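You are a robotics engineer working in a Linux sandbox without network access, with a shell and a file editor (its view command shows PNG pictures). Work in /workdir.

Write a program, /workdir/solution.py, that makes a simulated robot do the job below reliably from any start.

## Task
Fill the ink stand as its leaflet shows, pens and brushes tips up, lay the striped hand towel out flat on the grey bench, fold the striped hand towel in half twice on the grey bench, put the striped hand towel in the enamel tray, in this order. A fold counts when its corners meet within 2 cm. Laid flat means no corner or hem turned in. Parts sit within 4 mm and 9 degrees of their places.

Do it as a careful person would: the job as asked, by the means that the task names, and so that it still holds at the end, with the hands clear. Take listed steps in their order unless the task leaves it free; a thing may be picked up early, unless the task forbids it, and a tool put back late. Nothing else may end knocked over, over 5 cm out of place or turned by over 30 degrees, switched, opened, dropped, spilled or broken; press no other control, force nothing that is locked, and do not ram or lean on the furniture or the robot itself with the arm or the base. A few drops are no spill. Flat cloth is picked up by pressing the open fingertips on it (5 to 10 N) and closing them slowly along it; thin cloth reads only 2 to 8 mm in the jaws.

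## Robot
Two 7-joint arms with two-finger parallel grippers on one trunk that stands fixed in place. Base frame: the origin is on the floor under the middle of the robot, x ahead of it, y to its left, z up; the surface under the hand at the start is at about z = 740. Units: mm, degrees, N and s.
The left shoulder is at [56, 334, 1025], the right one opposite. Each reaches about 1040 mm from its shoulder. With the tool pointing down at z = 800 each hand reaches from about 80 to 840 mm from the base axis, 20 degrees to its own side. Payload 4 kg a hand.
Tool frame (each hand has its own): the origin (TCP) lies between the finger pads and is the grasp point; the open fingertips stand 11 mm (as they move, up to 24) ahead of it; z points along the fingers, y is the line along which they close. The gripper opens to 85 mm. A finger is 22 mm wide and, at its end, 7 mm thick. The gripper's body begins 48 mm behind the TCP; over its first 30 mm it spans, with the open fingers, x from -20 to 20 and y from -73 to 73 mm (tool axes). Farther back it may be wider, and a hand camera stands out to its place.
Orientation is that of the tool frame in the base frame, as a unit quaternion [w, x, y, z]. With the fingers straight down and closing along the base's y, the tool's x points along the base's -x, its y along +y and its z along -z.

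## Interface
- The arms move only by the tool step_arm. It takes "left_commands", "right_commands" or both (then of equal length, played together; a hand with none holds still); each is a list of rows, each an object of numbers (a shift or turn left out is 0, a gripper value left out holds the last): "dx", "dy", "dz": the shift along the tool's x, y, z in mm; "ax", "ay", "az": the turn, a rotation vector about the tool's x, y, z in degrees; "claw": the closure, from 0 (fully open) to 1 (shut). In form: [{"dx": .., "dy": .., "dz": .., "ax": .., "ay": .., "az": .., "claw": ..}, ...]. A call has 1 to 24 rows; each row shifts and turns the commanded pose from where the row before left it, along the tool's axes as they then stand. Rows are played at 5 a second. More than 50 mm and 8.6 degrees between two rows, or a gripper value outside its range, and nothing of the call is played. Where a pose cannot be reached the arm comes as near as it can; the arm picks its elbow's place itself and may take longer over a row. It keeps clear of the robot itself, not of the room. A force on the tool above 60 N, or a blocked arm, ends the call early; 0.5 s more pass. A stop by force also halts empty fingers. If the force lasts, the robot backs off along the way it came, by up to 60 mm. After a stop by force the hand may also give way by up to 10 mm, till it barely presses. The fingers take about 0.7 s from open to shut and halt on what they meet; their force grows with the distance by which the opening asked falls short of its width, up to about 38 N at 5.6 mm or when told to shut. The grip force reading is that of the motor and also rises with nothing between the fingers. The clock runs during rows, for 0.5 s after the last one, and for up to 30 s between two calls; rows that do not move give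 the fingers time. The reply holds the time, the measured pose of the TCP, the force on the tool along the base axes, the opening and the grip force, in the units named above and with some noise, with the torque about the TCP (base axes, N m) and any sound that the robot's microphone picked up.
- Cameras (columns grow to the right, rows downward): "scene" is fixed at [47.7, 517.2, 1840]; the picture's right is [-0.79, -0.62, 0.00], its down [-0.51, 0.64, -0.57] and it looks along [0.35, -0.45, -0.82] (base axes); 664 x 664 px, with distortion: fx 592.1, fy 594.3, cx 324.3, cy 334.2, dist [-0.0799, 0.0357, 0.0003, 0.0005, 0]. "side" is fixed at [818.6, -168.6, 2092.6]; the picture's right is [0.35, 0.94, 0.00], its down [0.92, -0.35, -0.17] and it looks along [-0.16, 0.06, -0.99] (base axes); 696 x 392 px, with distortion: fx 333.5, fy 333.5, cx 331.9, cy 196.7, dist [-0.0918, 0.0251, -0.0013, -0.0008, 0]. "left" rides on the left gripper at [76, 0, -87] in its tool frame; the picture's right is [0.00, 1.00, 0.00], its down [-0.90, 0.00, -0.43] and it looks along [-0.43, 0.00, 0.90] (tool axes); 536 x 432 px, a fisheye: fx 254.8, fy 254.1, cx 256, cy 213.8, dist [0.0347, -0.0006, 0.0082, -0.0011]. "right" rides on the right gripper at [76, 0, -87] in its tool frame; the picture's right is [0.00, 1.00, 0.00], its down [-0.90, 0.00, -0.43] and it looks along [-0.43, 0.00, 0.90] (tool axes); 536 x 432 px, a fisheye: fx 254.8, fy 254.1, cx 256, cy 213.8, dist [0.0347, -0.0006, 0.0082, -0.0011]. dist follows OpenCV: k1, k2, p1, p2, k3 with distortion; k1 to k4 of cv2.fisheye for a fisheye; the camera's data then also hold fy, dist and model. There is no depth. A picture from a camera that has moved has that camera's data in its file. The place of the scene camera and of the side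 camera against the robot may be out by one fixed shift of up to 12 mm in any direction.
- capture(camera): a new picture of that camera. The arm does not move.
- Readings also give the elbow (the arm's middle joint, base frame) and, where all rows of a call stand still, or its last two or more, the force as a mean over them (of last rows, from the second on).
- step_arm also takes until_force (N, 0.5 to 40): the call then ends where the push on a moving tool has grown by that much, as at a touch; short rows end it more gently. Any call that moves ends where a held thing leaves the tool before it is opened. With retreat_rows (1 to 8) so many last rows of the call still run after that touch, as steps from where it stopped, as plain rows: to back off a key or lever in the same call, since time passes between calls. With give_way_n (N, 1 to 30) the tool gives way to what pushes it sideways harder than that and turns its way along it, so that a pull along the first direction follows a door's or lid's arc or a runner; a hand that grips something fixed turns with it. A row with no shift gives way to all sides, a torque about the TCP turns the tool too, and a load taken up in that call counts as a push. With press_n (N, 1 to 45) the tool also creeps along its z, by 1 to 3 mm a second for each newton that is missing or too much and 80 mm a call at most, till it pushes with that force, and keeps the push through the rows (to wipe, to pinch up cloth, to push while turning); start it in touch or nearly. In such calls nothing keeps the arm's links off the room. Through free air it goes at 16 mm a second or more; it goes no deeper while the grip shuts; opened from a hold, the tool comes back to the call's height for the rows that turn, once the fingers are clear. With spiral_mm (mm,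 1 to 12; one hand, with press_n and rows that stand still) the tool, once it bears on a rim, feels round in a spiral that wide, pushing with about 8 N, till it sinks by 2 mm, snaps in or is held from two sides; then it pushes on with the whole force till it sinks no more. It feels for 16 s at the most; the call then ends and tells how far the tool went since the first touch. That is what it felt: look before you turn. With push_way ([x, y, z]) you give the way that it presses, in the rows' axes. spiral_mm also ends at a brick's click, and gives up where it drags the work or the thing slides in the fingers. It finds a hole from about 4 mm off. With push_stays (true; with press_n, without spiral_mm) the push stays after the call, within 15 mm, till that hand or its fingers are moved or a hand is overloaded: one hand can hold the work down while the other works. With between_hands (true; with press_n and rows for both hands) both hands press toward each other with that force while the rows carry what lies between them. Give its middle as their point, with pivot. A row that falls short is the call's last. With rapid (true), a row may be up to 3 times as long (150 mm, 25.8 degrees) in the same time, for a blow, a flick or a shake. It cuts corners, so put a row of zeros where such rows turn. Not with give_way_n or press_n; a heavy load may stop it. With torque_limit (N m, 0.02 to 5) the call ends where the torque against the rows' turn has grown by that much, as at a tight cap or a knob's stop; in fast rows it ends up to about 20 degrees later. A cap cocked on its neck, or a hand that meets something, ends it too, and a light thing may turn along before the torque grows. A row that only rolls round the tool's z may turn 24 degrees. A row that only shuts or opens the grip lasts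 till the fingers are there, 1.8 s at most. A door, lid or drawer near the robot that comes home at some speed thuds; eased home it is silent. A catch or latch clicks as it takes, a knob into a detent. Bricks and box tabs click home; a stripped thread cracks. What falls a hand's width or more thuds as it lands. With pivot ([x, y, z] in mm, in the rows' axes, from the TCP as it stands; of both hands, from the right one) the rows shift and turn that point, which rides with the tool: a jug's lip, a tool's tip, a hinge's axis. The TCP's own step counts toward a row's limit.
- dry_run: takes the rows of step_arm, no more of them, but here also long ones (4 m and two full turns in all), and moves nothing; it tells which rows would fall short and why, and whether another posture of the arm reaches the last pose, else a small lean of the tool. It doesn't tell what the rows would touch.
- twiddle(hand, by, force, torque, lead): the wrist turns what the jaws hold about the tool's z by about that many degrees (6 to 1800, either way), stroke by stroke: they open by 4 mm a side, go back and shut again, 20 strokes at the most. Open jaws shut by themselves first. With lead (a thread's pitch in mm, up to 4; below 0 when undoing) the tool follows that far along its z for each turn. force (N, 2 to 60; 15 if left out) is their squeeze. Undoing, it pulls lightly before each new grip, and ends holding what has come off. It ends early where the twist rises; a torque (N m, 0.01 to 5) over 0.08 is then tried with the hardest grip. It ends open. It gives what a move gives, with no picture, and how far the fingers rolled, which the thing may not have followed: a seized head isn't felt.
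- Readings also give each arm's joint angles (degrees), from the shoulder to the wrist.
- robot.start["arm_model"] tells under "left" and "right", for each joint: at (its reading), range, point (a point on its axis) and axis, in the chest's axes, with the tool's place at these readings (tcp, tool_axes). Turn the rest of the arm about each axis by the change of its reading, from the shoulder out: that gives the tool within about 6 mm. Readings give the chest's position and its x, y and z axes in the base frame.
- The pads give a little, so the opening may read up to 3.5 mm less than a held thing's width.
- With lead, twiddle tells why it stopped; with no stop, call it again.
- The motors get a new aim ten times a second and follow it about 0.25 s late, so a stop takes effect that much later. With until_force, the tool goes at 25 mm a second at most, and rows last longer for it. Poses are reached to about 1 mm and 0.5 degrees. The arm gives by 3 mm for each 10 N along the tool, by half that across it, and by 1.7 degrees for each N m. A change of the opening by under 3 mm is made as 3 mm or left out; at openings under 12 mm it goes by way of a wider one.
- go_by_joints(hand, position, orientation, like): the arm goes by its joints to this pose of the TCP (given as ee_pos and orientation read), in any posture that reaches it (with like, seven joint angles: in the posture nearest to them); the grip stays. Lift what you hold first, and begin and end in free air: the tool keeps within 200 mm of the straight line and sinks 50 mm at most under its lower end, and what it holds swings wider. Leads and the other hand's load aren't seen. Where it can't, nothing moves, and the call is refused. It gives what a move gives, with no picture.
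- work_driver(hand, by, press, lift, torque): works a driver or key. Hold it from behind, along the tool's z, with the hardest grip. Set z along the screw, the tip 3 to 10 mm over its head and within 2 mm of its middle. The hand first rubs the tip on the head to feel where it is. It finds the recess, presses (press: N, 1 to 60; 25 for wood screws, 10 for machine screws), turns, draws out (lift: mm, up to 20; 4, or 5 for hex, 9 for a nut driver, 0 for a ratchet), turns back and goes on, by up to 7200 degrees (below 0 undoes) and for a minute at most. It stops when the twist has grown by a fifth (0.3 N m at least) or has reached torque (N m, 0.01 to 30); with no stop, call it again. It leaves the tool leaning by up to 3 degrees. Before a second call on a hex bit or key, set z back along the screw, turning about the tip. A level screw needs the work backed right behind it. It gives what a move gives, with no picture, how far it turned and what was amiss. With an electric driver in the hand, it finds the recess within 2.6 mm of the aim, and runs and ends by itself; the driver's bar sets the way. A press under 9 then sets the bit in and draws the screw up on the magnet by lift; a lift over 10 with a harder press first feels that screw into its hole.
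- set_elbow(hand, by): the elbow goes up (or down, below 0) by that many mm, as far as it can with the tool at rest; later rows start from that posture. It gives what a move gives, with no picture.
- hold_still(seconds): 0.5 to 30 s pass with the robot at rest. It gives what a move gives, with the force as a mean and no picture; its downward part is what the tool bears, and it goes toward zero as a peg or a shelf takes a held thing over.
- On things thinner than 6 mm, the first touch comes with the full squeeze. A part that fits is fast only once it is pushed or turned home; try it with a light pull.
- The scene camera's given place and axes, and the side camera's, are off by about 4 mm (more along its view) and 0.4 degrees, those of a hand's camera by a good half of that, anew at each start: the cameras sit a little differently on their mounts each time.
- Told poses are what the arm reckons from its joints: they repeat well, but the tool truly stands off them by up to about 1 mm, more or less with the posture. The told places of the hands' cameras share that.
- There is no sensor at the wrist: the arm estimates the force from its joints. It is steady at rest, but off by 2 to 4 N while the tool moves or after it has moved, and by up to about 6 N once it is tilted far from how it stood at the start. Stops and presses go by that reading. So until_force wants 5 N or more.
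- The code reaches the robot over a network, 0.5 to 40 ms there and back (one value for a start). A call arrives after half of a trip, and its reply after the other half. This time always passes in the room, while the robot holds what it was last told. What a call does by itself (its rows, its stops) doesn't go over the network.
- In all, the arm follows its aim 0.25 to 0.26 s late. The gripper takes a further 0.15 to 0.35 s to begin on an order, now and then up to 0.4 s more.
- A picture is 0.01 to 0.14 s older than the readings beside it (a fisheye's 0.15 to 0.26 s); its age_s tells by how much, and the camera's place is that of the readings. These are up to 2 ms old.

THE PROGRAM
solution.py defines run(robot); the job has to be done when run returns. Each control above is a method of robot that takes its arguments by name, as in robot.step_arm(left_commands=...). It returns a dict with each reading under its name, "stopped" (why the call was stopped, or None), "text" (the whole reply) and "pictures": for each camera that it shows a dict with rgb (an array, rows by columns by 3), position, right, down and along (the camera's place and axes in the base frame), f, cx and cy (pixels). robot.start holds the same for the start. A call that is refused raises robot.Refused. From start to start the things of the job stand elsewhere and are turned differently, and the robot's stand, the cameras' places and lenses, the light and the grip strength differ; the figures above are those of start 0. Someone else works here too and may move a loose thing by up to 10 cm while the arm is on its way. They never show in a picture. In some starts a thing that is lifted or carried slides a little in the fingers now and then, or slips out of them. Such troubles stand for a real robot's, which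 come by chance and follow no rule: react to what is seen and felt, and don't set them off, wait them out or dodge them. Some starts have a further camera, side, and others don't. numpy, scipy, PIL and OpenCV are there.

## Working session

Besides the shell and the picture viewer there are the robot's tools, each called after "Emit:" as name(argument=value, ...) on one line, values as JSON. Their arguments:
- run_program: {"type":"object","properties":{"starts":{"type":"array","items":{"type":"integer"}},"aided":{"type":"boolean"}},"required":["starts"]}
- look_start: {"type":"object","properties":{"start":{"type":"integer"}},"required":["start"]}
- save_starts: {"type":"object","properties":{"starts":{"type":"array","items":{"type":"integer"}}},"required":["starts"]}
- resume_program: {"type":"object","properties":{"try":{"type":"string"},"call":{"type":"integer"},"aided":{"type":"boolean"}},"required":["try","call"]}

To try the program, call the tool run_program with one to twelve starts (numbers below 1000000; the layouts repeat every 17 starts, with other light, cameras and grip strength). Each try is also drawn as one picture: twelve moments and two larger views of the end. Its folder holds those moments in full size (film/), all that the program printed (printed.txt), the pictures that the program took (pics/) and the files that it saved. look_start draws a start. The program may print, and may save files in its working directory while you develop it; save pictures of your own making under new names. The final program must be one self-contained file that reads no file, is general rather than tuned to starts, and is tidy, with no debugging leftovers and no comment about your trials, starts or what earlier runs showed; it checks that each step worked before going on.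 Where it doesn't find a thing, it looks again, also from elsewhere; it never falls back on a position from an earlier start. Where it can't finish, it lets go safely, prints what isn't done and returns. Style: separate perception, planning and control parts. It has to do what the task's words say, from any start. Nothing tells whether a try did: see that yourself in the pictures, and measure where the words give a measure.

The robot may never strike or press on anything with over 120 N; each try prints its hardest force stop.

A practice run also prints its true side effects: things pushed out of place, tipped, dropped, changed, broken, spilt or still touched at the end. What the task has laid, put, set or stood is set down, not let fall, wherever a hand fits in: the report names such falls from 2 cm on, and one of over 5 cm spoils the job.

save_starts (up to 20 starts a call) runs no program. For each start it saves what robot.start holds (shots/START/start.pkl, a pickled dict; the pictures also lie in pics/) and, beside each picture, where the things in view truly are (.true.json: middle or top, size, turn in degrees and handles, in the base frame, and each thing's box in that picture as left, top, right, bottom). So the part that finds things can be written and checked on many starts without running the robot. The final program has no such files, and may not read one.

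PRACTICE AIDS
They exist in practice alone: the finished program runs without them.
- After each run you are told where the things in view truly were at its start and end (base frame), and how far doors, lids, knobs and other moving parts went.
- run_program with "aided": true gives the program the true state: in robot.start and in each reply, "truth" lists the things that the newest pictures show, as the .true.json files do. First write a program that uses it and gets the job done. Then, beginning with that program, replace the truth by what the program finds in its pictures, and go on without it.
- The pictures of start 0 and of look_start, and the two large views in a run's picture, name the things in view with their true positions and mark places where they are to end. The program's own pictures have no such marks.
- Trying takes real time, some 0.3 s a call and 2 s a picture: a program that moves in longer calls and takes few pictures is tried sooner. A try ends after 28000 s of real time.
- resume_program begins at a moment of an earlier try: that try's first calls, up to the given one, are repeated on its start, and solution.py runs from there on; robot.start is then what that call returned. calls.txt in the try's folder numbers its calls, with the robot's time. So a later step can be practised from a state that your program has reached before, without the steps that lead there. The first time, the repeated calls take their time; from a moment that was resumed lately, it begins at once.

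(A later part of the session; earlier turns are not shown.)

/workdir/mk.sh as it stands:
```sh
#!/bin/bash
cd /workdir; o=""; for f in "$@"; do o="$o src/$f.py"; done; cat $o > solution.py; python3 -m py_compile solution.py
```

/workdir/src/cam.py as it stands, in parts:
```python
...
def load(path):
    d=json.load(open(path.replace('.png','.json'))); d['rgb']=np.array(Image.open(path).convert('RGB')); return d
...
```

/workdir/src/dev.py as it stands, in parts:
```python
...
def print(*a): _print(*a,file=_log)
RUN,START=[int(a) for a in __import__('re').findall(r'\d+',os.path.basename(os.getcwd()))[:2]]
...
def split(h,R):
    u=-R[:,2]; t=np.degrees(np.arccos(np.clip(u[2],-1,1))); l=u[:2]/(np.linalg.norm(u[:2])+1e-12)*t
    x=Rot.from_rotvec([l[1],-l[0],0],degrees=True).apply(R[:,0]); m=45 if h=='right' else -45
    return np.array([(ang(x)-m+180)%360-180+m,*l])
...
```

```bash
cd /workdir && grep -v "^\(left\|right\|chest\|t:\)" runs/012_start0/log.txt | cut -c1-330 | head -150
```

```text
t4.8 left aim [ 350.  520. 1060.] err [0.5 0.2 0.7] 0.4 w 85.3 0.0 F [-0.7, -0.5, 0.0] None [-86  14 -64  96  12  78  50] [] wall 4.8
    ink stand [611.0, -91.0, 753.0] -88.0 0 [740.0, 766.0]
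t7.9 right aim [ 591. -131.  850.] err [ 0.3 -0.3 -0.8] 0.2 w 85.3 0.1 F [0.0, 0.3, 2.1] None [16 46 -8 76  7 59 65] [] wall 3.2
t9.5 right aim [513.  38. 880.] err [-0.6 -0.4 -0.4] 0.3 w 59.2 0.0 F [0.0, -0.3, 0.8] None [ 32  46 -14  69  11  66  65] [] wall 1.3
t11.1 right aim [513.  38. 785.] err [-0.5 -0.3 -0.2] 0.1 w 59.2 0.1 F [-0.8, 0.3, 2.0] None [ 33  53 -12  74  12  54  64] [] wall 1.5
t13.0 right aim [513.  38. 785.] err [-0.4 -0.6 -0.1] 0.1 w 32.0 38.1 F [-0.5, 0.7, 1.3] None [ 33  53 -12  74  12  54  64] [] wall 2.2
    blue ink bottle [512.0, 38.0, 768.0] 111.0 0 [740.0, 795.0]
t14.2 right aim [513.  38. 860.] err [ 0.1 -0.2 -0.3] 0.2 w 0.0 30.0 F [-0.8, 1.3, 1.4] stopped in row 3 (right hand): the held thing left the tool; the commanded pose is now the measured one [ 32  47 -13  71  11  63  65] [] wall 2.7
    ink stand [611.0, -91.0, 753.0] -88.0 0 [740.0, 766.0]
t16.0 right aim [ 593.9 -118.1  850. ] err [-0.5 -0.2 -0.3] 0.2 w 0.0 29.8 F [-0.1, 1.0, 0.5] None [17 46 -9 74  8 60 65] [] wall 2.7
t17.1 right aim [ 593.9 -118.1  814. ] err [-0.3 -0.4 -0.2] 0.2 w 0.0 29.8 F [-0.6, 1.1, 1.6] None [17 49 -9 76  8 56 65] [] wall 1.7
    blue ink bottle [506.0, 22.0, 767.0] 113.0 0 [740.0, 795.0]
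['t: 36.9', 'left_gripper_width: 85.3', 'left_grasp_force: 0.1', 'right_gripper_width: 0.0', 'right_grasp_force: 30.1']
t36.9 right aim [ 593.9 -118.1  814. ] err [ -1.   -5.4 -43.6] 0.7 w 0.0 30.1 F [4.3, 1.2, 8.4] None [16 52 -9 79 10 49 64] [] wall 26.2
the right tool went since the first touch: [-0.3, -5.9, 0.0]
    blue ink bottle [506.0, 22.0, 767.0] 113.0 0 [740.0, 795.0]
    ink stand [609.0, -95.0, 753.0] -84.0 0 [740.0, 766.0]
t43.1 right aim [ 592.9 -123.5  770.4] err [ 0.4 -0.7  1.1] 0.9 w 21.8 0.0 F [0.7, 1.5, 3.1] None [16 52 -9 79 10 49 64] [] wall 6.5
    blue ink bottle [506.0, 22.0, 767.0] 113.0 0 [740.0, 795.0]
t44.8 right aim [ 592.9 -123.5  880. ] err [-4.9 -0.9 -7.3] 0.2 w 21.8 0.1 F [-1.2, 0.5, -2.5] None [ 15  44 -11  74   9  62  65] [] wall 3.4
    blue ink bottle [506.0, 22.0, 767.0] 113.0 0 [740.0, 795.0]
    ink stand [603.0, -96.0, 854.0] -85.0 1 [840.0, 868.0]
t46.8 right aim [573. 121. 880.] err [ 0.6 -0.2 -0.8] 0.4 w 22.1 0.0 F [0.2, 1.8, -3.4] None [39 62 -8 34  7 84 39] [] wall 2.5
t48.9 right aim [573. 121. 785.] err [ 6.1  5.  41.7] 1.2 w 22.4 0.0 F [-1.1, 0.0, 2.9] stopped in row 5 (right hand): the arm was blocked (hand on something outside); the commanded pose is now the measured one [39 65 -8 39  7 76 39] [] wall 2.9
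t51.0 right aim [579.1 126.  826.7] err [2.8 0.8 3.9] 0.9 w 0.0 30.3 F [0.9, 1.0, 6.4] None [39 64 -8 40  7 75 39] [] wall 3.3
    black ink bottle [577.0, 125.0, 767.0] 173.0 0 [740.0, 795.0]
t51.9 right aim [573. 121. 860.] err [-0.2 -0.4 -1.9] 0.5 w 0.0 29.3 F [-0.7, 0.6, 0.5] None [39 61 -8 41  7 77 39] [] wall 1.3
    ink stand [579.0, 145.0, 760.0] -106.0 4 [740.0, 781.0]
t53.5 right aim [586.4 227.8 850. ] err [ -6.6 -48.2   3.1] 4.0 w 0.0 30.0 F [-0.3, 0.0, 0.1] None [44 78 -3  2  3 98 33] ['right hand out of reach, approached as far as the arm can: row 2 (row 2: joint 4 at its en'] wall 1.9
t54.6 right aim [586.4 227.8 814. ] err [ -6.7 -48.    3.8] 4.0 w 0.0 30.3 F [-0.8, 1.2, 0.9] None [44 76 -3 15  3 88 33] [] wall 1.3
    black ink bottle [502.0, 118.0, 767.0] 171.0 0 [740.0, 795.0]
t70.0 right aim [586.4 227.8 814. ] err [-12.5 -51.6 -33.5] 3.9 w 0.0 30.3 F [-0.8, -0.6, 2.9] stopped in row 3 (right hand): it sank and bears again, or is held from two sides; the commanded pose is now the measured one [44 74 -3 25  3 80 33] [] wall 23.8
the right tool went since the first touch: [-6.7, -3.5, -16.0]
stops so far: 1
stopped in row 3 (right hand): it sank and bears again, or is held from two sides; the commanded pose is now the measured one
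    black ink bottle [502.0, 118.0, 767.0] 171.0 0 [740.0, 795.0]
    ink stand [581.0, 142.0, 760.0] -107.0 4 [740.0, 781.0]
t75.8 right aim [573.9 176.2 780.5] err [-0.2  0.5  1. ] 0.3 w 21.8 0.0 F [-0.2, 0.6, 3.5] None [44 74 -4 25  3 80 33] [] wall 5.8
    black ink bottle [502.0, 118.0, 767.0] 171.0 0 [740.0, 795.0]
t77.3 right aim [573.9 176.2 880. ] err [ 0.   0.4 -3.1] 0.4 w 22.1 0.0 F [-1.3, -0.1, -4.4] None [44 73 -3 10  3 95 33] [] wall 2.6
    black ink bottle [502.0, 118.0, 767.0] 171.0 0 [740.0, 795.0]
    ink stand [582.0, 143.0, 856.0] -106.0 3 [835.0, 876.0]
t79.6 right aim [354.  93. 880.] err [ 0.2 -0.7  2.1] 0.4 w 22.4 0.1 F [-1.0, 0.0, -3.1] None [ 49  37 -10  86   7  57  35] [] wall 2.8
t81.4 right aim [354.  93. 785.] err [ 3.6  3.8 39.2] 0.7 w 22.8 0.1 F [-1.3, -1.3, 4.7] stopped in row 5 (right hand): the force on the tool passed its limit at 62 N (the readings are from after the stop); the commanded pose is now the measured one [50 42 -9 89  8 49 34] ['stops so far: 2, the hardest at 62 N'] wall 2.3
t83.7 right aim [357.6  96.8 824.2] err [1.  0.5 0.2] 0.3 w 0.0 30.5 F [0.5, 0.0, 4.7] None [50 42 -9 89  8 49 34] ['stops so far: 2, the hardest at 62 N'] wall 3.3
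    rinsing pot [356.0, 98.0, 766.0] 95.0 0 [740.0, 792.0]
t84.7 right aim [354.  93. 860.] err [-0.3  0.1 -1.1] 0.3 w 0.0 30.5 F [-0.7, 1.0, 1.1] None [ 50  39 -10  88   8  53  34] ['stops so far: 2, the hardest at 62 N'] wall 1.1
    ink stand [373.0, 69.0, 797.0] -87.0 23 [740.0, 854.0]
t85.8 right aim [359.2 -12.1 850. ] err [ 0.2 -0.3 -0.4] 0.4 w 0.0 30.4 F [-1.0, 1.2, 1.3] None [ 39  32 -10 105   8  44  40] ['stops so far: 2, the hardest at 62 N'] wall 1.1
t87.0 right aim [359.2 -12.1 814. ] err [-0.2  0.5 -1.2] 0.2 w 0.0 30.2 F [-0.2, 0.5, 1.4] None [ 40  36  -9 106   9  39  38] ['stops so far: 2, the hardest at 62 N'] wall 1.2
    rinsing pot [350.0, 102.0, 766.0] 99.0 0 [740.0, 792.0]
t105.9 right aim [359.2 -12.1 814. ] err [  3.8  -0.4 -29.4] 0.6 w 0.0 30.4 F [-0.4, 1.4, 9.3] None [ 40  39  -9 108  10  34  38] ['stops so far: 2, the hardest at 62 N'] wall 25.4
the right tool went since the first touch: [3.8, -0.1, -0.3]
stops so far: 2, the hardest at 62 N
    rinsing pot [349.0, 101.0, 767.0] 99.0 2 [740.0, 794.0]
    ink stand [370.0, 66.0, 798.0] -84.0 24 [740.0, 856.0]
t110.1 right aim [363.  -12.5 784.6] err [2.6 0.7 3.1] 1.1 w 45.9 0.5 F [3.6, -0.6, 6.9] None [ 40  38  -9 108  10  34  38] ['stops so far: 2, the hardest at 62 N'] wall 4.7
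    rinsing pot [347.0, 110.0, 766.0] 97.0 0 [740.0, 792.0]
t112.1 right aim [363.  -12.5 880. ] err [-1.7 -2.5 -3.5] 0.2 w 47.3 0.0 F [-0.1, 0.6, 0.7] None [ 38  29 -12 103   8  49  40] ['stops so far: 2, the hardest at 62 N'] wall 1.9
    rinsing pot [345.0, 110.0, 766.0] 95.0 2 [740.0, 793.0]
    ink stand [367.0, 66.0, 795.0] -94.0 23 [740.0, 849.0]
t114.1 right aim [400. 184. 900.] err [0.2 0.1 0.4] 0.3 w 29.9 0.1 F [-2.0, 0.2, 1.4] None [  6  51 -53 106 -13   4  69] ['stops so far: 2, the hardest at 62 N'] wall 1.9
t115.2 right aim [400.  245.7 806.1] err [-0.2  0.8 -0.4] 0.4 w 29.9 0.0 F [-1.1, 0.1, 0.9] None [ 16  65 -48  98  -9  -4  70] ['stops so far: 2, the hardest at 62 N'] wall 1.2
t116.6 right aim [400. 284. 768.] err [1.8 1.5 6. ] 0.5 w 29.9 0.2 F [-2.4, -4.1, 8.9] None [ 22  70 -47  92  -8  -5  70] ['stops so far: 2, the hardest at 62 N'] wall 1.7
t119.4 right aim [400. 284. 768.] err [0.9 1.6 6.4] 0.4 w 12.9 37.8 F [-2.0, -3.1, 9.4] None [ 22  70 -47  92  -8  -5  70] ['stops so far: 2, the hardest at 62 N'] wall 4.9
    green dip pen [401.0, 271.0, 763.0] 0.0 90 [755.0, 772.0]
t120.9 right aim [400. 284. 884.] err [0.4 0.6 0.1] 0.1 w 12.9 37.9 F [-0.1, -0.1, -0.4] None [ 23  55 -44  92 -13   6  63] ['stops so far: 2, the hardest at 62 N'] wall 2.9
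    green dip pen [401.0, 270.0, 873.0] -1.0 90 [864.0, 882.0]
    ink stand [370.0, 64.0, 779.0] -87.0 30 [740.0, 818.0]
[-87.    2.1 -39.9]
t124.1 right aim [500.   0. 950.] err [-0.1  1.2  1.3] 0.2 w 12.2 38.1 F [-1.1, -0.1, 0.0] None [  2  33 -21  98 -40  44   8] ['stops so far: 2, the hardest at 62 N'] wall 4.5
t127.2 right aim [395.9 144.  884. ] err [0.3 1.  0.2] 0.2 w 12.2 37.8 F [0.2, 0.2, -0.3] None [ 32  36 -10 105 -64  29 -70] ['stops so far: 2, the hardest at 62 N'] wall 4.2
    green dip pen [397.0, 153.0, 898.0] 106.0 0 [823.0, 973.0]
t128.6 right aim [395.9 144.  824. ] err [ 1.4  3.2 17.9] 1.4 w 11.2 38.0 F [-3.3, -4.2, 29.7] None [ 27  43 -17 107 -74  23 -56] ['stops so far: 2, the hardest at 62 N'] wall 1.9
    green dip pen [397.0, 157.0, 856.0] 94.0 3 [781.0, 931.0]
t135.3 right aim [395.9 144.  824. ] err [ 4.  -0.5 -6.6] 4.2 w 11.2 37.6 F [-0.9, 1.2, 1.7] stopped in row 3 (right hand): it sank and bears again, or is held from two sides; the commanded pose is now the measured one [ 24  46 -23 109 -85  14 -40] ['stops so far: 2, the hardest at 62 N'] wall 12.3
the right tool went since the first touch: [0.6, -1.1, -19.4]
stops so far: 2, the hardest at 62 N
stopped in row 3 (right hand): it sank and bears again, or is held from two sides; the commanded pose is now the measured one
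    green dip pen [399.0, 155.0, 832.0] 92.0 8 [757.0, 908.0]
    ink stand [373.0, 63.0, 753.0] -90.0 0 [740.0, 766.0]
t136.7 right aim [399.9 143.5 817.4] err [0. 0. 0.] 0.1 w 29.9 0.1 F [-1.4, 1.0, 0.7] None [ 24  46 -23 109 -85  14 -40] ['stops so far: 2, the hardest at 62 N'] wall 1.7
    green dip pen [398.0, 152.0, 833.0] 93.0 6 [757.0, 908.0]
t138.0 right aim [402.3  98.6 837.4] err [ 0.4  0.4 -0.2] 0.2 w 29.9 0.0 F [-0.6, 0.8, 1.5] None [ 19  41 -22 114 -81  18 -42] ['stops so far: 2, the hardest at 62 N'] wall 1.2
    green dip pen [398.0, 151.0, 833.0] 93.0 6 [757.0, 908.0]
    ink stand [373.0, 63.0, 753.0] -90.0 0 [740.0, 766.0]
t139.6 right aim [342.7  99.  987.2] err [-1.  -0.8  0.7] 0.3 w 29.9 0.2 F [-1.2, 0.6, 0.2] None [ 33  17  -9 114 -54  32 -84] ['stops so far: 2, the hardest at 62 N'] wall 1.3
t142.5 right aim [ 450.    0. 1000.] err [-0.9 -0.3  0.4] 0.4 w 29.9 0.2 F [-1.5, 0.5, 1.1] None [  5  22 -18 103 -42  48   6] ['stops so far: 2, the hardest at 62 N'] wall 2.8
t145.7 right aim [314. 184. 900.] err [-0.4  0.  -0.3] 0.1 w 29.9 0.0 F [-1.5, -1.6, 0.2] None [  9  50 -60 118 -34 -11  85] ['stops so far: 2, the hardest at 62 N'] wall 3.2
t146.8 right aim [314.  245.7 806.1] err [-0.6  0.  -0.5] 0.3 w 29.9 0.0 F [-1.4, 0.1, 1.3] None [ 18  68 -57 110 -29 -21  88] ['stops so far: 2, the hardest at 62 N'] wall 1.2
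t148.2 right aim [314. 284. 768.] err [-0.2 -0.2  6.1] 0.4 w 30.3 0.8 F [-2.0, -4.9, 10.6] None [ 23  73 -55 104 -28 -22  89] ['stops so far: 2, the hardest at 62 N'] wall 1.4
t150.1 right aim [314. 284. 768.] err [-0.8  0.3  6.7] 0.3 w 12.9 37.9 F [-2.6, -3.6, 11.9] None [ 23  72 -55 103 -28 -21  89] ['stops so far: 2, the hardest at 62 N'] wall 3.0
    orange dip pen [313.0, 278.0, 764.0] 0.0 90 [755.0, 772.0]
t151.7 right aim [314. 284. 884.] err [-0.1 -0.5  0.9] 0.1 w 12.9 37.7 F [-0.7, 0.6, 0.5] None [ 26  53 -50 103 -43  -8  88] ['stops so far: 2, the hardest at 62 N'] wall 2.1
    orange dip pen [314.0, 277.0, 874.0] 0.0 90 [865.0, 883.0]
    ink stand [373.0, 63.0, 753.0] -90.0 0 [740.0, 766.0]
[-90.  -0. -40.]
t154.8 right aim [500.   0. 950.] err [ 0.1 -0.9  0.4] 0.1 w 12.9 37.5 F [-0.9, -0.3, 1.0] None [ 11  31  -8  98 -48  49  15] ['stops so far: 2, the hardest at 62 N'] wall 4.2
t158.0 right aim [404.5  85.5 884. ] err [0.3 0.2 0.6] 0.5 w 12.9 37.8 F [-0.6, -0.8, 1.1] None [ 31  33  -2 112 -72  34 -60] ['stops so far: 2, the hardest at 62 N'] wall 4.1
    orange dip pen [405.0, 94.0, 889.0] 125.0 1 [814.0, 964.0]
t159.3 right aim [404.5  85.5 824. ] err [ 0.3  0.8 12.2] 0.8 w 12.9 37.7 F [-4.3, -2.9, 23.9] None [ 29  39  -4 114 -86  31 -43] ['stops so far: 2, the hardest at 62 N'] wall 2.1
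    orange dip pen [405.0, 95.0, 841.0] 125.0 1 [766.0, 916.0]
t164.6 right aim [404.5  85.5 824. ] err [-2.1 -0.9 -7.2] 0.4 w 12.9 38.2 F [-1.9, -0.8, 2.0] stopped in row 3 (right hand): it sank and bears again, or is held from two sides; the commanded pose is now the measured one [ 28  42  -5 115 -90  30 -38] ['stops so far: 2, the hardest at 62 N'] wall 8.2
the right tool went since the first touch: [-2.7, -1.8, -19.6]
stops so far: 2, the hardest at 62 N
stopped in row 3 (right hand): it sank and bears again, or is held from two sides; the commanded pose is now the measured one
    orange dip pen [403.0, 93.0, 821.0] 125.0 1 [746.0, 896.0]
    ink stand [373.0, 62.0, 753.0] -90.0 0 [740.0, 766.0]
t166.0 right aim [402.4  84.6 816.8] err [0. 0. 0.] 0.1 w 29.2 0.0 F [-1.8, -0.6, 0.7] None [ 28  42  -5 115 -90  30 -38] ['stops so far: 2, the hardest at 62 N'] wall 1.3
    orange dip pen [403.0, 92.0, 821.0] 125.0 0 [746.0, 896.0]
t167.3 right aim [402.4  39.6 836.8] err [0.  0.1 0.3] 0.2 w 29.2 0.0 F [-1.3, 0.2, -1.0] None [ 24  37  -4 119 -85  33 -38] ['stops so far: 2, the hardest at 62 N'] wall 1.6
    orange dip pen [403.0, 92.0, 821.0] 125.0 0 [746.0, 896.0]
    ink stand [373.0, 62.0, 753.0] -90.0 0 [740.0, 766.0]
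t168.9 right aim [342.4  39.7 987.1] err [-0.7 -0.7 -0.3] 0.3 w 29.2 0.1 F [-1.4, 0.1, 0.2] None [ 32  13   1 119 -58  40 -77] ['stops so far: 2, the hardest at 62 N'] wall 1.6
t172.0 right aim [ 450.    0. 1000.] err [-0.5  0.4 -0.4] 0.3 w 29.2 0.1 F [-0.7, 0.2, 1.0] None [ 13  22  -7 104 -48  51  11] ['stops so far: 2, the hardest at 62 N'] wall 2.8
t175.1 right aim [443. 194. 900.] err [ 0.  -0.1 -0.5] 0.2 w 29.2 0.0 F [-0.7, 0.1, 0.6] None [ 12  49 -40  98 -50  14 103] ['stops so far: 2, the hardest at 62 N'] wall 2.3
t176.2 right aim [443.  255.7 806.1] err [-0.5  0.5  0.1] 0.3 w 29.2 0.1 F [-0.7, -1.4, 0.8] None [ 18  65 -44  91 -48   4 107] ['stops so far: 2, the hardest at 62 N'] wall 0.9
t177.6 right aim [443. 294. 768.] err [0.1 1.6 6.2] 0.6 w 29.6 0.2 F [-1.9, -2.0, 8.7] None [ 23  70 -43  84 -46   4 107] ['stops so far: 2, the hardest at 62 N'] wall 1.6
t179.8 right aim [443. 294. 768.] err [-0.5  2.2  6.6] 0.4 w 12.9 37.1 F [-3.7, -2.6, 10.8] None [ 23  70 -43  84 -46   3 107] ['stops so far: 2, the hardest at 62 N'] wall 2.9
    purple ink brush [442.0, 281.0, 765.0] -3.0 88 [755.0, 776.0]
t181.5 right aim [443. 294. 884.] err [-0.5  0.7  0.3] 0.2 w 12.9 38.0 F [-1.0, 1.0, 0.8] None [ 29  53 -29  84 -52  17  96] ['stops so far: 2, the hardest at 62 N'] wall 2.3
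    purple ink brush [443.0, 280.0, 875.0] -3.0 88 [865.0, 886.0]
    ink stand [373.0, 62.0, 753.0] -90.0 0 [740.0, 766.0]
[-90.  -0. -40.]
t184.7 right aim [500.   0. 950.] err [-1.1  0.3  0.1] 0.2 w 12.9 37.8 F [-1.3, -0.4, 0.7] None [ 17  31   0  99 -53  51  18] ['stops so far: 2, the hardest at 62 N'] wall 3.4
t187.9 right aim [403.   31.5 874. ] err [-0.4  0.1  0.1] 0.1 w 11.2 37.8 F [-1.3, 0.4, 0.9] None [ 29  32   6 118 -78  40 -48] ['stops so far: 2, the hardest at 62 N'] wall 3.4
    purple ink brush [403.0, 36.0, 887.0] 150.0 1 [812.0, 963.0]
t189.2 right aim [403.   31.5 814. ] err [-0.6  0.4 -0.1] 0.2 w 11.2 37.7 F [-1.5, 0.7, 1.5] None [ 28  40   3 120 -90  38 -32] ['stops so far: 2, the hardest at 62 N'] wall 2.2
    purple ink brush [403.0, 37.0, 827.0] 150.0 1 [752.0, 902.0]
t207.0 right aim [403.   31.5 814. ] err [-5.3  3.2 -6.5] 0.2 w 11.2 37.7 F [-1.5, -3.3, 8.3] None [ 27  41   2 121 -93  36 -29] ['stops so far: 2, the hardest at 62 N'] wall 36.3
the right tool went since the first touch: [-5.2, 2.5, -0.2]
stops so far: 2, the hardest at 62 N
    purple ink brush [398.0, 40.0, 821.0] 150.0 0 [746.0, 896.0]
    ink stand [369.0, 65.0, 753.0] -92.0 0 [740.0, 766.0]
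t209.0 right aim [397.7  34.7 807.5] err [-0.1 -0.1  0. ] 0.2 w 29.9 0.0 F [-1.5, 0.2, 0.9] None [ 27  41   2 121 -93  37 -29] ['stops so far: 2, the hardest at 62 N'] wall 2.1
    purple ink brush [398.0, 40.0, 821.0] 150.0 0 [746.0, 896.0]
t210.3 right aim [397.7 -10.3 827.5] err [-1.4  0.7 -2.2] 0.1 w 29.9 0.0 F [-0.8, 0.2, -0.2] None [ 22  37   4 124 -87  40 -30] ['stops so far: 2, the hardest at 62 N'] wall 1.3
    purple ink brush [398.0, 40.0, 821.0] 150.0 0 [746.0, 896.0]
    ink stand [369.0, 65.0, 753.0] -92.0 0 [740.0, 766.0]
t211.9 right aim [336.3  -9.6 975.3] err [ 1.  -0.4 -0.8] 0.2 w 29.9 0.0 F [-0.5, -0.1, 0.4] None [ 29  11   7 125 -60  44 -68] ['stops so far: 2, the hardest at 62 N'] wall 1.6
t215.0 right aim [ 450.    0. 1000.] err [ 0.2 -0.8 -0.9] 0.3 w 29.9 0.0 F [-1.6, 0.0, 0.4] None [ 17  22  -1 103 -49  53  12] ['stops so far: 2, the hardest at 62 N'] wall 4.8
```

View /workdir/runs/012_start0/film.png

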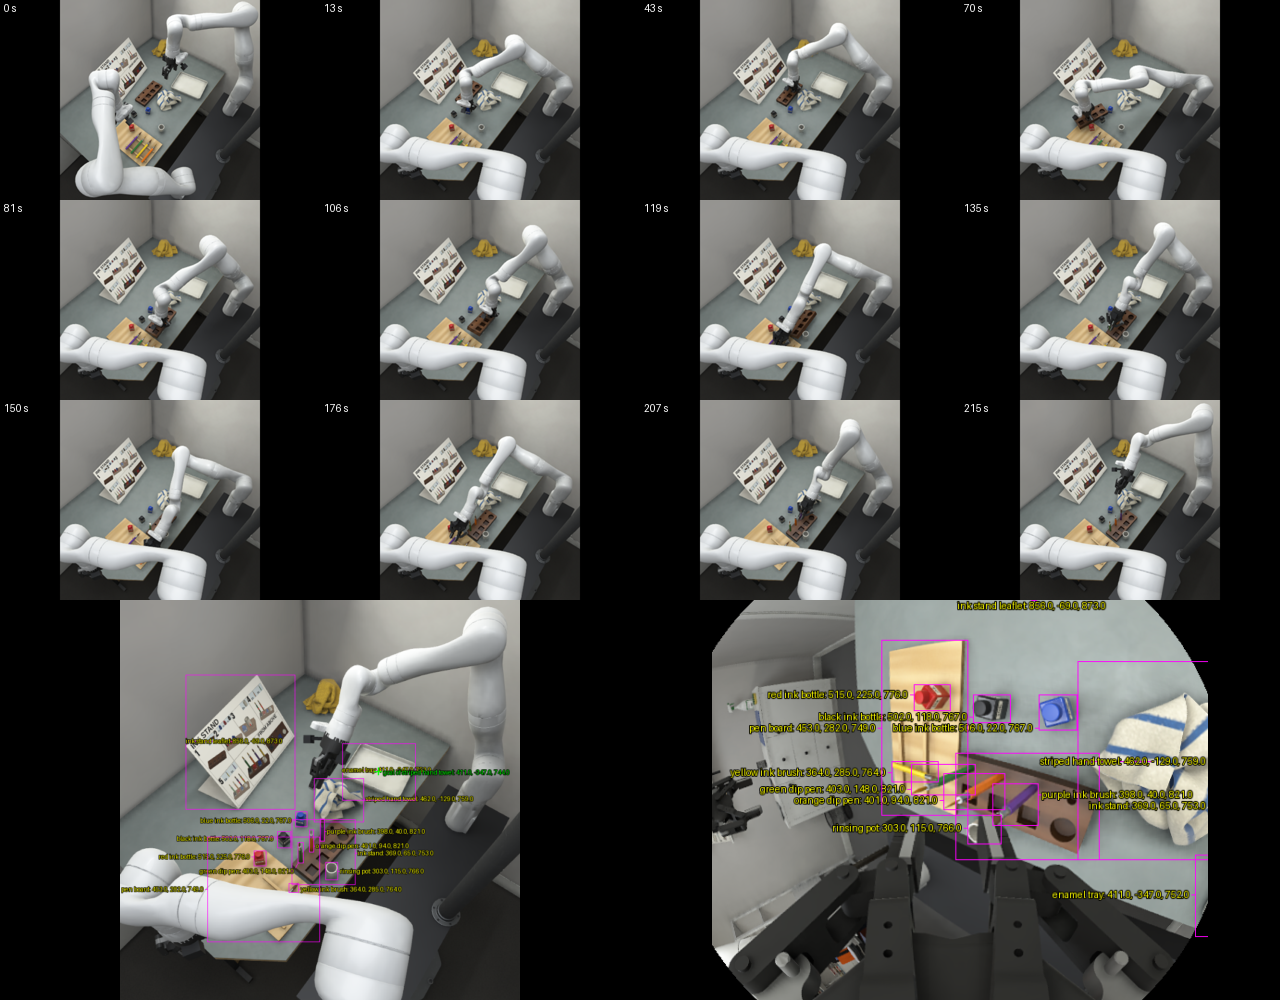

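```bash
cd /workdir
python3 - <<'EOF'
import pickle,json,numpy as np
for s in range(17):
    d=pickle.load(open(f'shots/{s}/start.pkl','rb'))
    T={}
    import glob
    for f in glob.glob(f'shots/{s}/pics/*.true.json'):
        for t in json.load(open(f))['things']: T[t['name']]=t
    b=np.array(T['grey bench']['top'][:2])
    def c(n,y=True):
        t=T.get(n)
        if not t: return '-'
        p=np.array(t['centre'][:2])-b
        return '%d,%d'%(p[0],p[1])+('@%d'%t['yaw'] if y else '')
    print(s,b.astype(int),np.round(d['left_ee_pos']).astype(int),np.round(d['right_ee_pos']).astype(int),'st',c('ink stand'),'tr',c('enamel tray'),'bd',c('pen board'),'lf',c('ink stand leaflet'),'tw',c('striped hand towel',0),'|',*[c(n,0) for n in('black ink bottle','red ink bottle','blue ink bottle','rinsing pot')])
print(set(T))
EOF
```

```text
0 [636 -66] [ 449  307 1063] [ 446 -113 1060] st -25,-25@-88 tr -225,-281@-81 bd -190,330@-90 lf - tw -174,-63 | -63,187 -126,276 -123,104 -282,159
1 [ 586 -166] [ 498  217 1018] [ 510 -186 1044] st -27,-7@-97 tr -226,-320@-107 bd -184,337@-91 lf 211,-2@-105 tw -140,33 | -127,386 -45,165 -276,33 -128,186
2 [ 586 -116] [ 455  297 1076] [ 442 -126 1048] st -4,11@-89 tr -190,-285@-91 bd -190,330@-90 lf 196,3@-101 tw -136,11 | -91,-58 15,238 -135,115 -296,76
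3 [ 586 -116] [ 462  286 1081] [ 435 -148 1086] st -17,1@-81 tr -230,-306@-91 bd -190,330@-90 lf 201,-6@-91 tw -153,-4 | 15,207 -182,99 -1,432 -310,50
4 [ 636 -116] [ 475  263 1030] [ 437 -143 1056] st -7,0@-87 tr -226,-302@-106 bd -190,330@-90 lf - tw -233,13 | -110,452 -117,112 -308,171 -121,534
5 [ 586 -116] [ 497  222 1003] [ 421 -184 1073] st 9,-17@-91 tr -222,-311@-93 bd -190,330@-90 lf - tw -165,-51 | -31,502 -182,130 -90,115 19,175
6 [ 586 -116] [ 460  288 1072] [ 522 -149 1012] st 2,-10@-93 tr -201,-286@-105 bd -190,330@-90 lf 237,10@-89 tw -148,-48 | -142,373 -258,158 -139,487 -107,45
7 [ 586 -216] [514 176 988] [ 466 -281 1054] st -12,-6@-86 tr -210,-314@-92 bd -190,330@-90 lf 232,-7@-87 tw -193,42 | 101,251 -140,462 -29,188 -154,112
8 [ 686 -116] [ 489  238 1058] [ 450  -93 1032] st 3,19@-109 tr -221,-305@-87 bd -190,330@-90 lf - tw -180,63 | -60,283 61,284 -116,131 -177,174
9 [ 586 -216] [ 430  162 1086] [ 412 -203 1077] st -26,-11@-87 tr -202,-280@-101 bd -190,330@-90 lf - tw -193,33 | -78,401 -35,171 -116,149 -244,183
10 [ 586 -116] [ 463  286 1012] [ 519 -160 1024] st -18,-8@-103 tr -185,-311@-98 bd -190,330@-90 lf 204,30@-91 tw -211,28 | -157,187 -21,190 59,192 -264,96
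11 [ 586 -116] [ 412  202 1079] [ 433 -155 1076] st -13,-24@-103 tr -229,-296@-80 bd -190,330@-90 lf 213,-21@-101 tw -233,32 | 122,238 -51,256 1,184 -261,468
12 [ 636 -166] [ 423  179 1072] [ 529 -260  996] st -13,1@-69 tr -217,-295@-103 bd -190,330@-90 lf 208,24@-94 tw -174,62 | -45,306 -96,402 -44,159 18,195
13 [ 586 -166] [ 489  237 1044] [ 423 -179 1086] st -6,22@-93 tr - bd -190,330@-90 lf - tw -125,36 | - -211,463 -130,165 46,324
14 [ 586 -116] [ 486  242 1058] [ 525 -137  992] st -28,-10@-83 tr -221,-295@-93 bd -190,330@-90 lf 214,-7@-85 tw -229,57 | -161,170 -100,475 10,219 -54,348
15 [686 -66] [ 448  308 1079] [ 438 -142 1082] st -9,-26@-103 tr -202,-283@-89 bd -188,335@-91 lf - tw -137,-15 | -38,282 -32,367 -16,194 -91,148
16 [ 586 -116] [ 498  216 1056] [ 444 -119 1067] st 8,7@-92 tr -224,-285@-92 bd -190,330@-90 lf 222,-29@-89 tw -130,2 | -115,66 137,248 35,289 -123,147
{'red ink bottle', 'black ink bottle', 'rinsing pot', 'ink stand leaflet', 'striped hand towel', 'green dip pen', 'blue ink bottle', 'pen board', 'ink stand', 'yellow ink brush', 'grey bench', 'purple ink brush', 'enamel tray', 'orange dip pen', 'towel tray'}
```

```bash
cd /workdir && mkdir -p src/old && mv src/x*.py src/dev.py src/old/ && cat > src/a_head.py <<'EOF'
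"""Fill the ink stand, then flatten the towel, fold it twice and put it in the tray.

The file has four parts: geometry, perception (pictures to poses), planning (poses to
hand poses) and control (the arms, and the steps of the job with their checks).
Units are mm, degrees and N, in the robot's base frame.
"""
from dataclasses import dataclass, field

import cv2
import numpy as np
from scipy import ndimage
from scipy.optimize import least_squares
from scipy.spatial.transform import Rotation

# --------------------------------------------------------------------------------------
# Geometry
# --------------------------------------------------------------------------------------

BENCH_Z = 740.0
HANDS = ("left", "right")
SIDE = {"left": 1.0, "right": -1.0}
CAMERA_MOUNT = np.array([76.0, 0.0, -87.0])
FINGER_REACH = 24.0
UP = np.array([0.0, 0.0, 1.0])


def unit(vector):
    vector = np.asarray(vector, float)
    return vector / (np.linalg.norm(vector) + 1e-12)


def heading(vector):
    return float(np.degrees(np.arctan2(vector[1], vector[0])))


def way(angle):
    """The level unit vector with this heading."""
    return np.array([np.cos(np.radians(angle)), np.sin(np.radians(angle))])


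def wrap(angle, period=360.0, middle=0.0):
    return (angle - middle + period / 2) % period - period / 2 + middle


def turn(vector):
    """The matrix of a rotation vector given in degrees."""
    return Rotation.from_rotvec(vector, degrees=True).as_matrix()


def turn_z(angle):
    return turn([0.0, 0.0, angle])


def at(xy, z):
    return np.array([xy[0], xy[1], z], float)


def distance(a, b):
    """Level distance between two points."""
    return float(np.hypot(a[0] - b[0], a[1] - b[1]))


def tool_axes(facing, lean=(0.0, 0.0)):
    """Tool axes with the camera at heading `facing` and the wrist leaning towards `lean`."""
    return turn([-lean[1], lean[0], 0.0]) @ turn_z(facing) @ np.diag([1.0, -1.0, -1.0])


def facing_and_lean(hand, axes):
    """The inverse of tool_axes, with the facing inside the range of that hand's wrist."""
    back = -axes[:, 2]
    lean = unit(back[:2]) * np.degrees(np.arccos(np.clip(back[2], -1.0, 1.0)))
    facing = heading(turn([lean[1], -lean[0], 0.0]) @ axes[:, 0])
    return np.array([wrap(facing, middle=-45.0 * SIDE[hand]), *lean])


@dataclass
class Pose:
    """A frame: of a tool, or of a thing."""
    point: np.ndarray
    axes: np.ndarray

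    def place(self, local):
        return np.asarray(local, float) @ self.axes.T + self.point

    def local(self, points):
        return (np.asarray(points, float) - self.point) @ self.axes

    def shifted(self, shift):
        return Pose(self.point + np.asarray(shift, float), self.axes)

    def at_height(self, z):
        return Pose(at(self.point, z), self.axes)

    @property
    def yaw(self):
        return heading(self.axes[:, 0])


EOF
cat > src/d_hands.py <<'EOF'
# --------------------------------------------------------------------------------------
# Control: the arms
# --------------------------------------------------------------------------------------

class Hands:
    """Plays paths of tool poses on the arms and keeps track of the commanded poses."""

    ROWS_PER_CALL = 24

    def __init__(self, robot):
        self.robot = robot
        self.reading = robot.start
        self.aim = {hand: self.pose(hand) for hand in HANDS}

    def pose(self, hand):
        w, x, y, z = self.reading[hand + "_orientation"]
        return Pose(np.array(self.reading[hand + "_ee_pos"], float), Rotation.from_quat([x, y, z, w]).as_matrix())

    def opening(self, hand):
        return float(self.reading[hand + "_gripper_width"])

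    def force(self, hand):
        return np.array(self.reading[hand + "_wrist_force"], float)

    def picture(self, camera):
        return self.robot.capture(camera=camera)["pictures"][camera]

    def line(self, hand, start, end, rows):
        first, last = facing_and_lean(hand, start.axes), facing_and_lean(hand, end.axes)
        poses = []
        for share in np.arange(1, rows + 1) / rows:
            angles = first + (last - first) * share
            poses.append(Pose(start.point + (end.point - start.point) * share, tool_axes(angles[0], angles[1:])))
        return poses

    def rows_needed(self, hand, start, end, step):
        change = facing_and_lean(hand, end.axes) - facing_and_lean(hand, start.axes)
        swing = np.hypot(abs(change[0]) + 0.5 * np.linalg.norm(change[1:]), np.linalg.norm(change[1:]))
        return int(max(1, np.ceil(np.linalg.norm(end.point - start.point) / step), np.ceil(swing / 8.0)))

    def play(self, paths, openings=None, **options):
        """Play one pose per row for each hand in `paths`; return why it stopped, or None."""
        length = len(next(iter(paths.values())))
        for first in range(0, length, self.ROWS_PER_CALL):
            commands = {}
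            for hand, path in paths.items():
                rows = []
                for index in range(first, min(length, first + self.ROWS_PER_CALL)):
                    last, pose = self.aim[hand], path[index]
                    swing = Rotation.from_matrix(last.axes.T @ pose.axes).as_rotvec(degrees=True)
                    row = dict(zip(("dx", "dy", "dz", "ax", "ay", "az"), map(float, [*last.local(pose.point), *swing])))
                    if openings is not None:
                        row["claw"] = float(np.clip(1.0 - openings[index] / 85.0, 0.0, 1.0))
                    rows.append(row)
                    self.aim[hand] = pose
                commands[hand + "_commands"] = rows
            self.reading = self.robot.step_arm(**commands, **options)
            stopped = self.reading["stopped"]
            for hand in paths:
                if stopped:
                    self.aim[hand] = self.pose(hand)
                elif "press_n" in options:
                    self.aim[hand] = Pose(self.pose(hand).point, self.aim[hand].axes)
            if stopped:
                return stopped
        return None

    def follow(self, routes, step=45.0, opening=None, **options):
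        """Go through waypoints in straight lines; the hands pass theirs at the same time."""
        paths = {hand: [] for hand in routes}
        last = dict(self.aim)
        for waypoints in zip(*routes.values()):
            goals = dict(zip(routes, waypoints))
            rows = max(self.rows_needed(hand, last[hand], goals[hand], step) for hand in routes)
            for hand in routes:
                paths[hand] += self.line(hand, last[hand], goals[hand], rows)
            last.update(goals)
        length = len(next(iter(paths.values())))
        return self.play(paths, None if opening is None else [opening] * length, **options)

    def move(self, hand, *waypoints, **options):
        return self.follow({hand: waypoints}, **options)

    def stay(self, hands, rows, opening=None, **options):
        paths = {hand: [self.aim[hand]] * rows for hand in hands}
        return self.play(paths, None if opening is None else [opening] * rows, **options)


EOF
cat > src/z_log.py <<'EOF'
import os as _os, re as _re, pickle as _pickle, time as _time
np.set_printoptions(precision=1, suppress=True, linewidth=220)
_logf = open('log.txt', 'w', buffering=1)
_print = print
def log(*a): _print(*a, file=_logf)
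try: RUN, START = [int(a) for a in _re.findall(r'\d+', _os.path.basename(_os.getcwd()))[:2]]
except Exception: RUN = START = 0
class Spy:
    def __init__(s, robot):
        s.r = robot; s.start = robot.start; s.Refused = robot.Refused; s.n = 0; s.T = {}; s.last = robot.start; s.note(robot.start); s.t0 = _time.time()
    def note(s, o):
        for t in o.get('truth') or []: s.T[t['name']] = t
    def step_arm(s, **k):
        o = s.r.step_arm(**k); s.n += 1; s.note(o); s.last = o
        opt = {a: (np.round(b, 2).tolist()) for a, b in k.items() if not a.endswith('_commands')}
        for h in HANDS:
            if h + '_commands' in k:
                ex = [l[:110] for l in o['text'].split('\n') if ('out of reach' in l or 'first touch' in l or 'sound' in l or 'short' in l or 'clear of' in l)]
                log('  #%d t%.0f %s' % (s.n, o['t'], h[0].upper()), len(k[h + '_commands']), np.array(o[h + '_ee_pos']), 'w%.1f' % o[h + '_gripper_width'], 'F', np.array(o[h + '_wrist_force']), opt or '', (o['stopped'] or '')[8:90], *ex)
        return o
    def capture(s, camera):
        o = s.r.capture(camera=camera); s.n += 1; s.note(o)
        rec = {k: v for k, v in s.last.items() if k.endswith(('_pos', '_orientation', '_width', 'angles'))}
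        rec['truth'] = o.get('truth'); rec['tag'] = getattr(s, 'tag', '')
        _pickle.dump(rec, open('cap%03d.pkl' % s.n, 'wb'))
        log('  #%d cap' % s.n, camera, rec['tag'], 'wall %.0f' % (_time.time() - s.t0))
        return o
    def __getattr__(s, n):
        f = getattr(s.r, n)
        def g(**k):
            o = f(**k); s.n += 1; log('  #%d' % s.n, n, {a: b for a, b in k.items() if not a.endswith('_commands')}); return o
        return g
EOF
cat > src/y1.py <<'EOF'
def vp(p,h,facing,tilt=0):
    R=tool_axes(facing,-tilt*way(facing)); return Pose(at(p,BENCH_Z+h)-R@CAMERA_MOUNT,R)
def run(robot):
    robot=Spy(robot); H=Hands(robot); T=robot.T
    def cap(h,tag): robot.tag=tag; H.picture(h)
    def go(h,P,z=900,**k):
        z=max(z,min(H.aim[h].point[2],P.point[2]))
        H.move(h,H.aim[h].at_height(max(z,H.aim[h].point[2])),P.at_height(max(z,P.point[2])),P,**k)
    LP=Pose(np.array([400,480,1060.]),tool_axes(-30)); RP=Pose(np.array([420,-380,1060.]),tool_axes(20))
    H.follow({'left':[vp((480,280),440,0,15)],'right':[vp((480,-350),440,0,15)]}); cap('left','survey'); cap('right','survey')
    H.follow({'left':[LP],'right':[vp((490,-70),440,0,15)]}); cap('right','survey')
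    s=T['ink stand']; c=np.array(s['centre'][:2]); a=s['yaw']+90
    for f,h,d in ((0,210,(0,0)),(90,210,(-10,0)),(-70,260,(-30,0)),(0,330,(0,0))):
        go('right',vp(c+d,h,a+f)); cap('right','stand')
    far=[]
    def item(h,n):
        t=T[n]; p=np.array(t['centre'][:2]); f=wrap(t['yaw'],90,-35*SIDE[h])
        go(h,vp(p,220,f),880); cap(h,n)
        H.move(h,Pose(at(p,850),tool_axes(f)),opening=60); cap(h,n); H.stay([h],1,85)
    for n in ('black ink bottle','red ink bottle','blue ink bottle','rinsing pot'):
        if n not in T: continue
        if distance(T[n]['centre'],(58,-334))>660: far.append(n)
        else: item('right',n)
    p=np.array(T['green dip pen']['centre'])
    go('right',vp(p[:2]+[-20,10],240,90,25)); cap('right','pens')
    p=np.array(T['striped hand towel']['centre'])
    go('right',vp(p[:2],300,30,0),950); cap('right','towel')
    H.move('right',RP)
    for n in far: item('left',n)
EOF
./mk.sh a_head d_hands z_log y1
```

```text
(no output)
```

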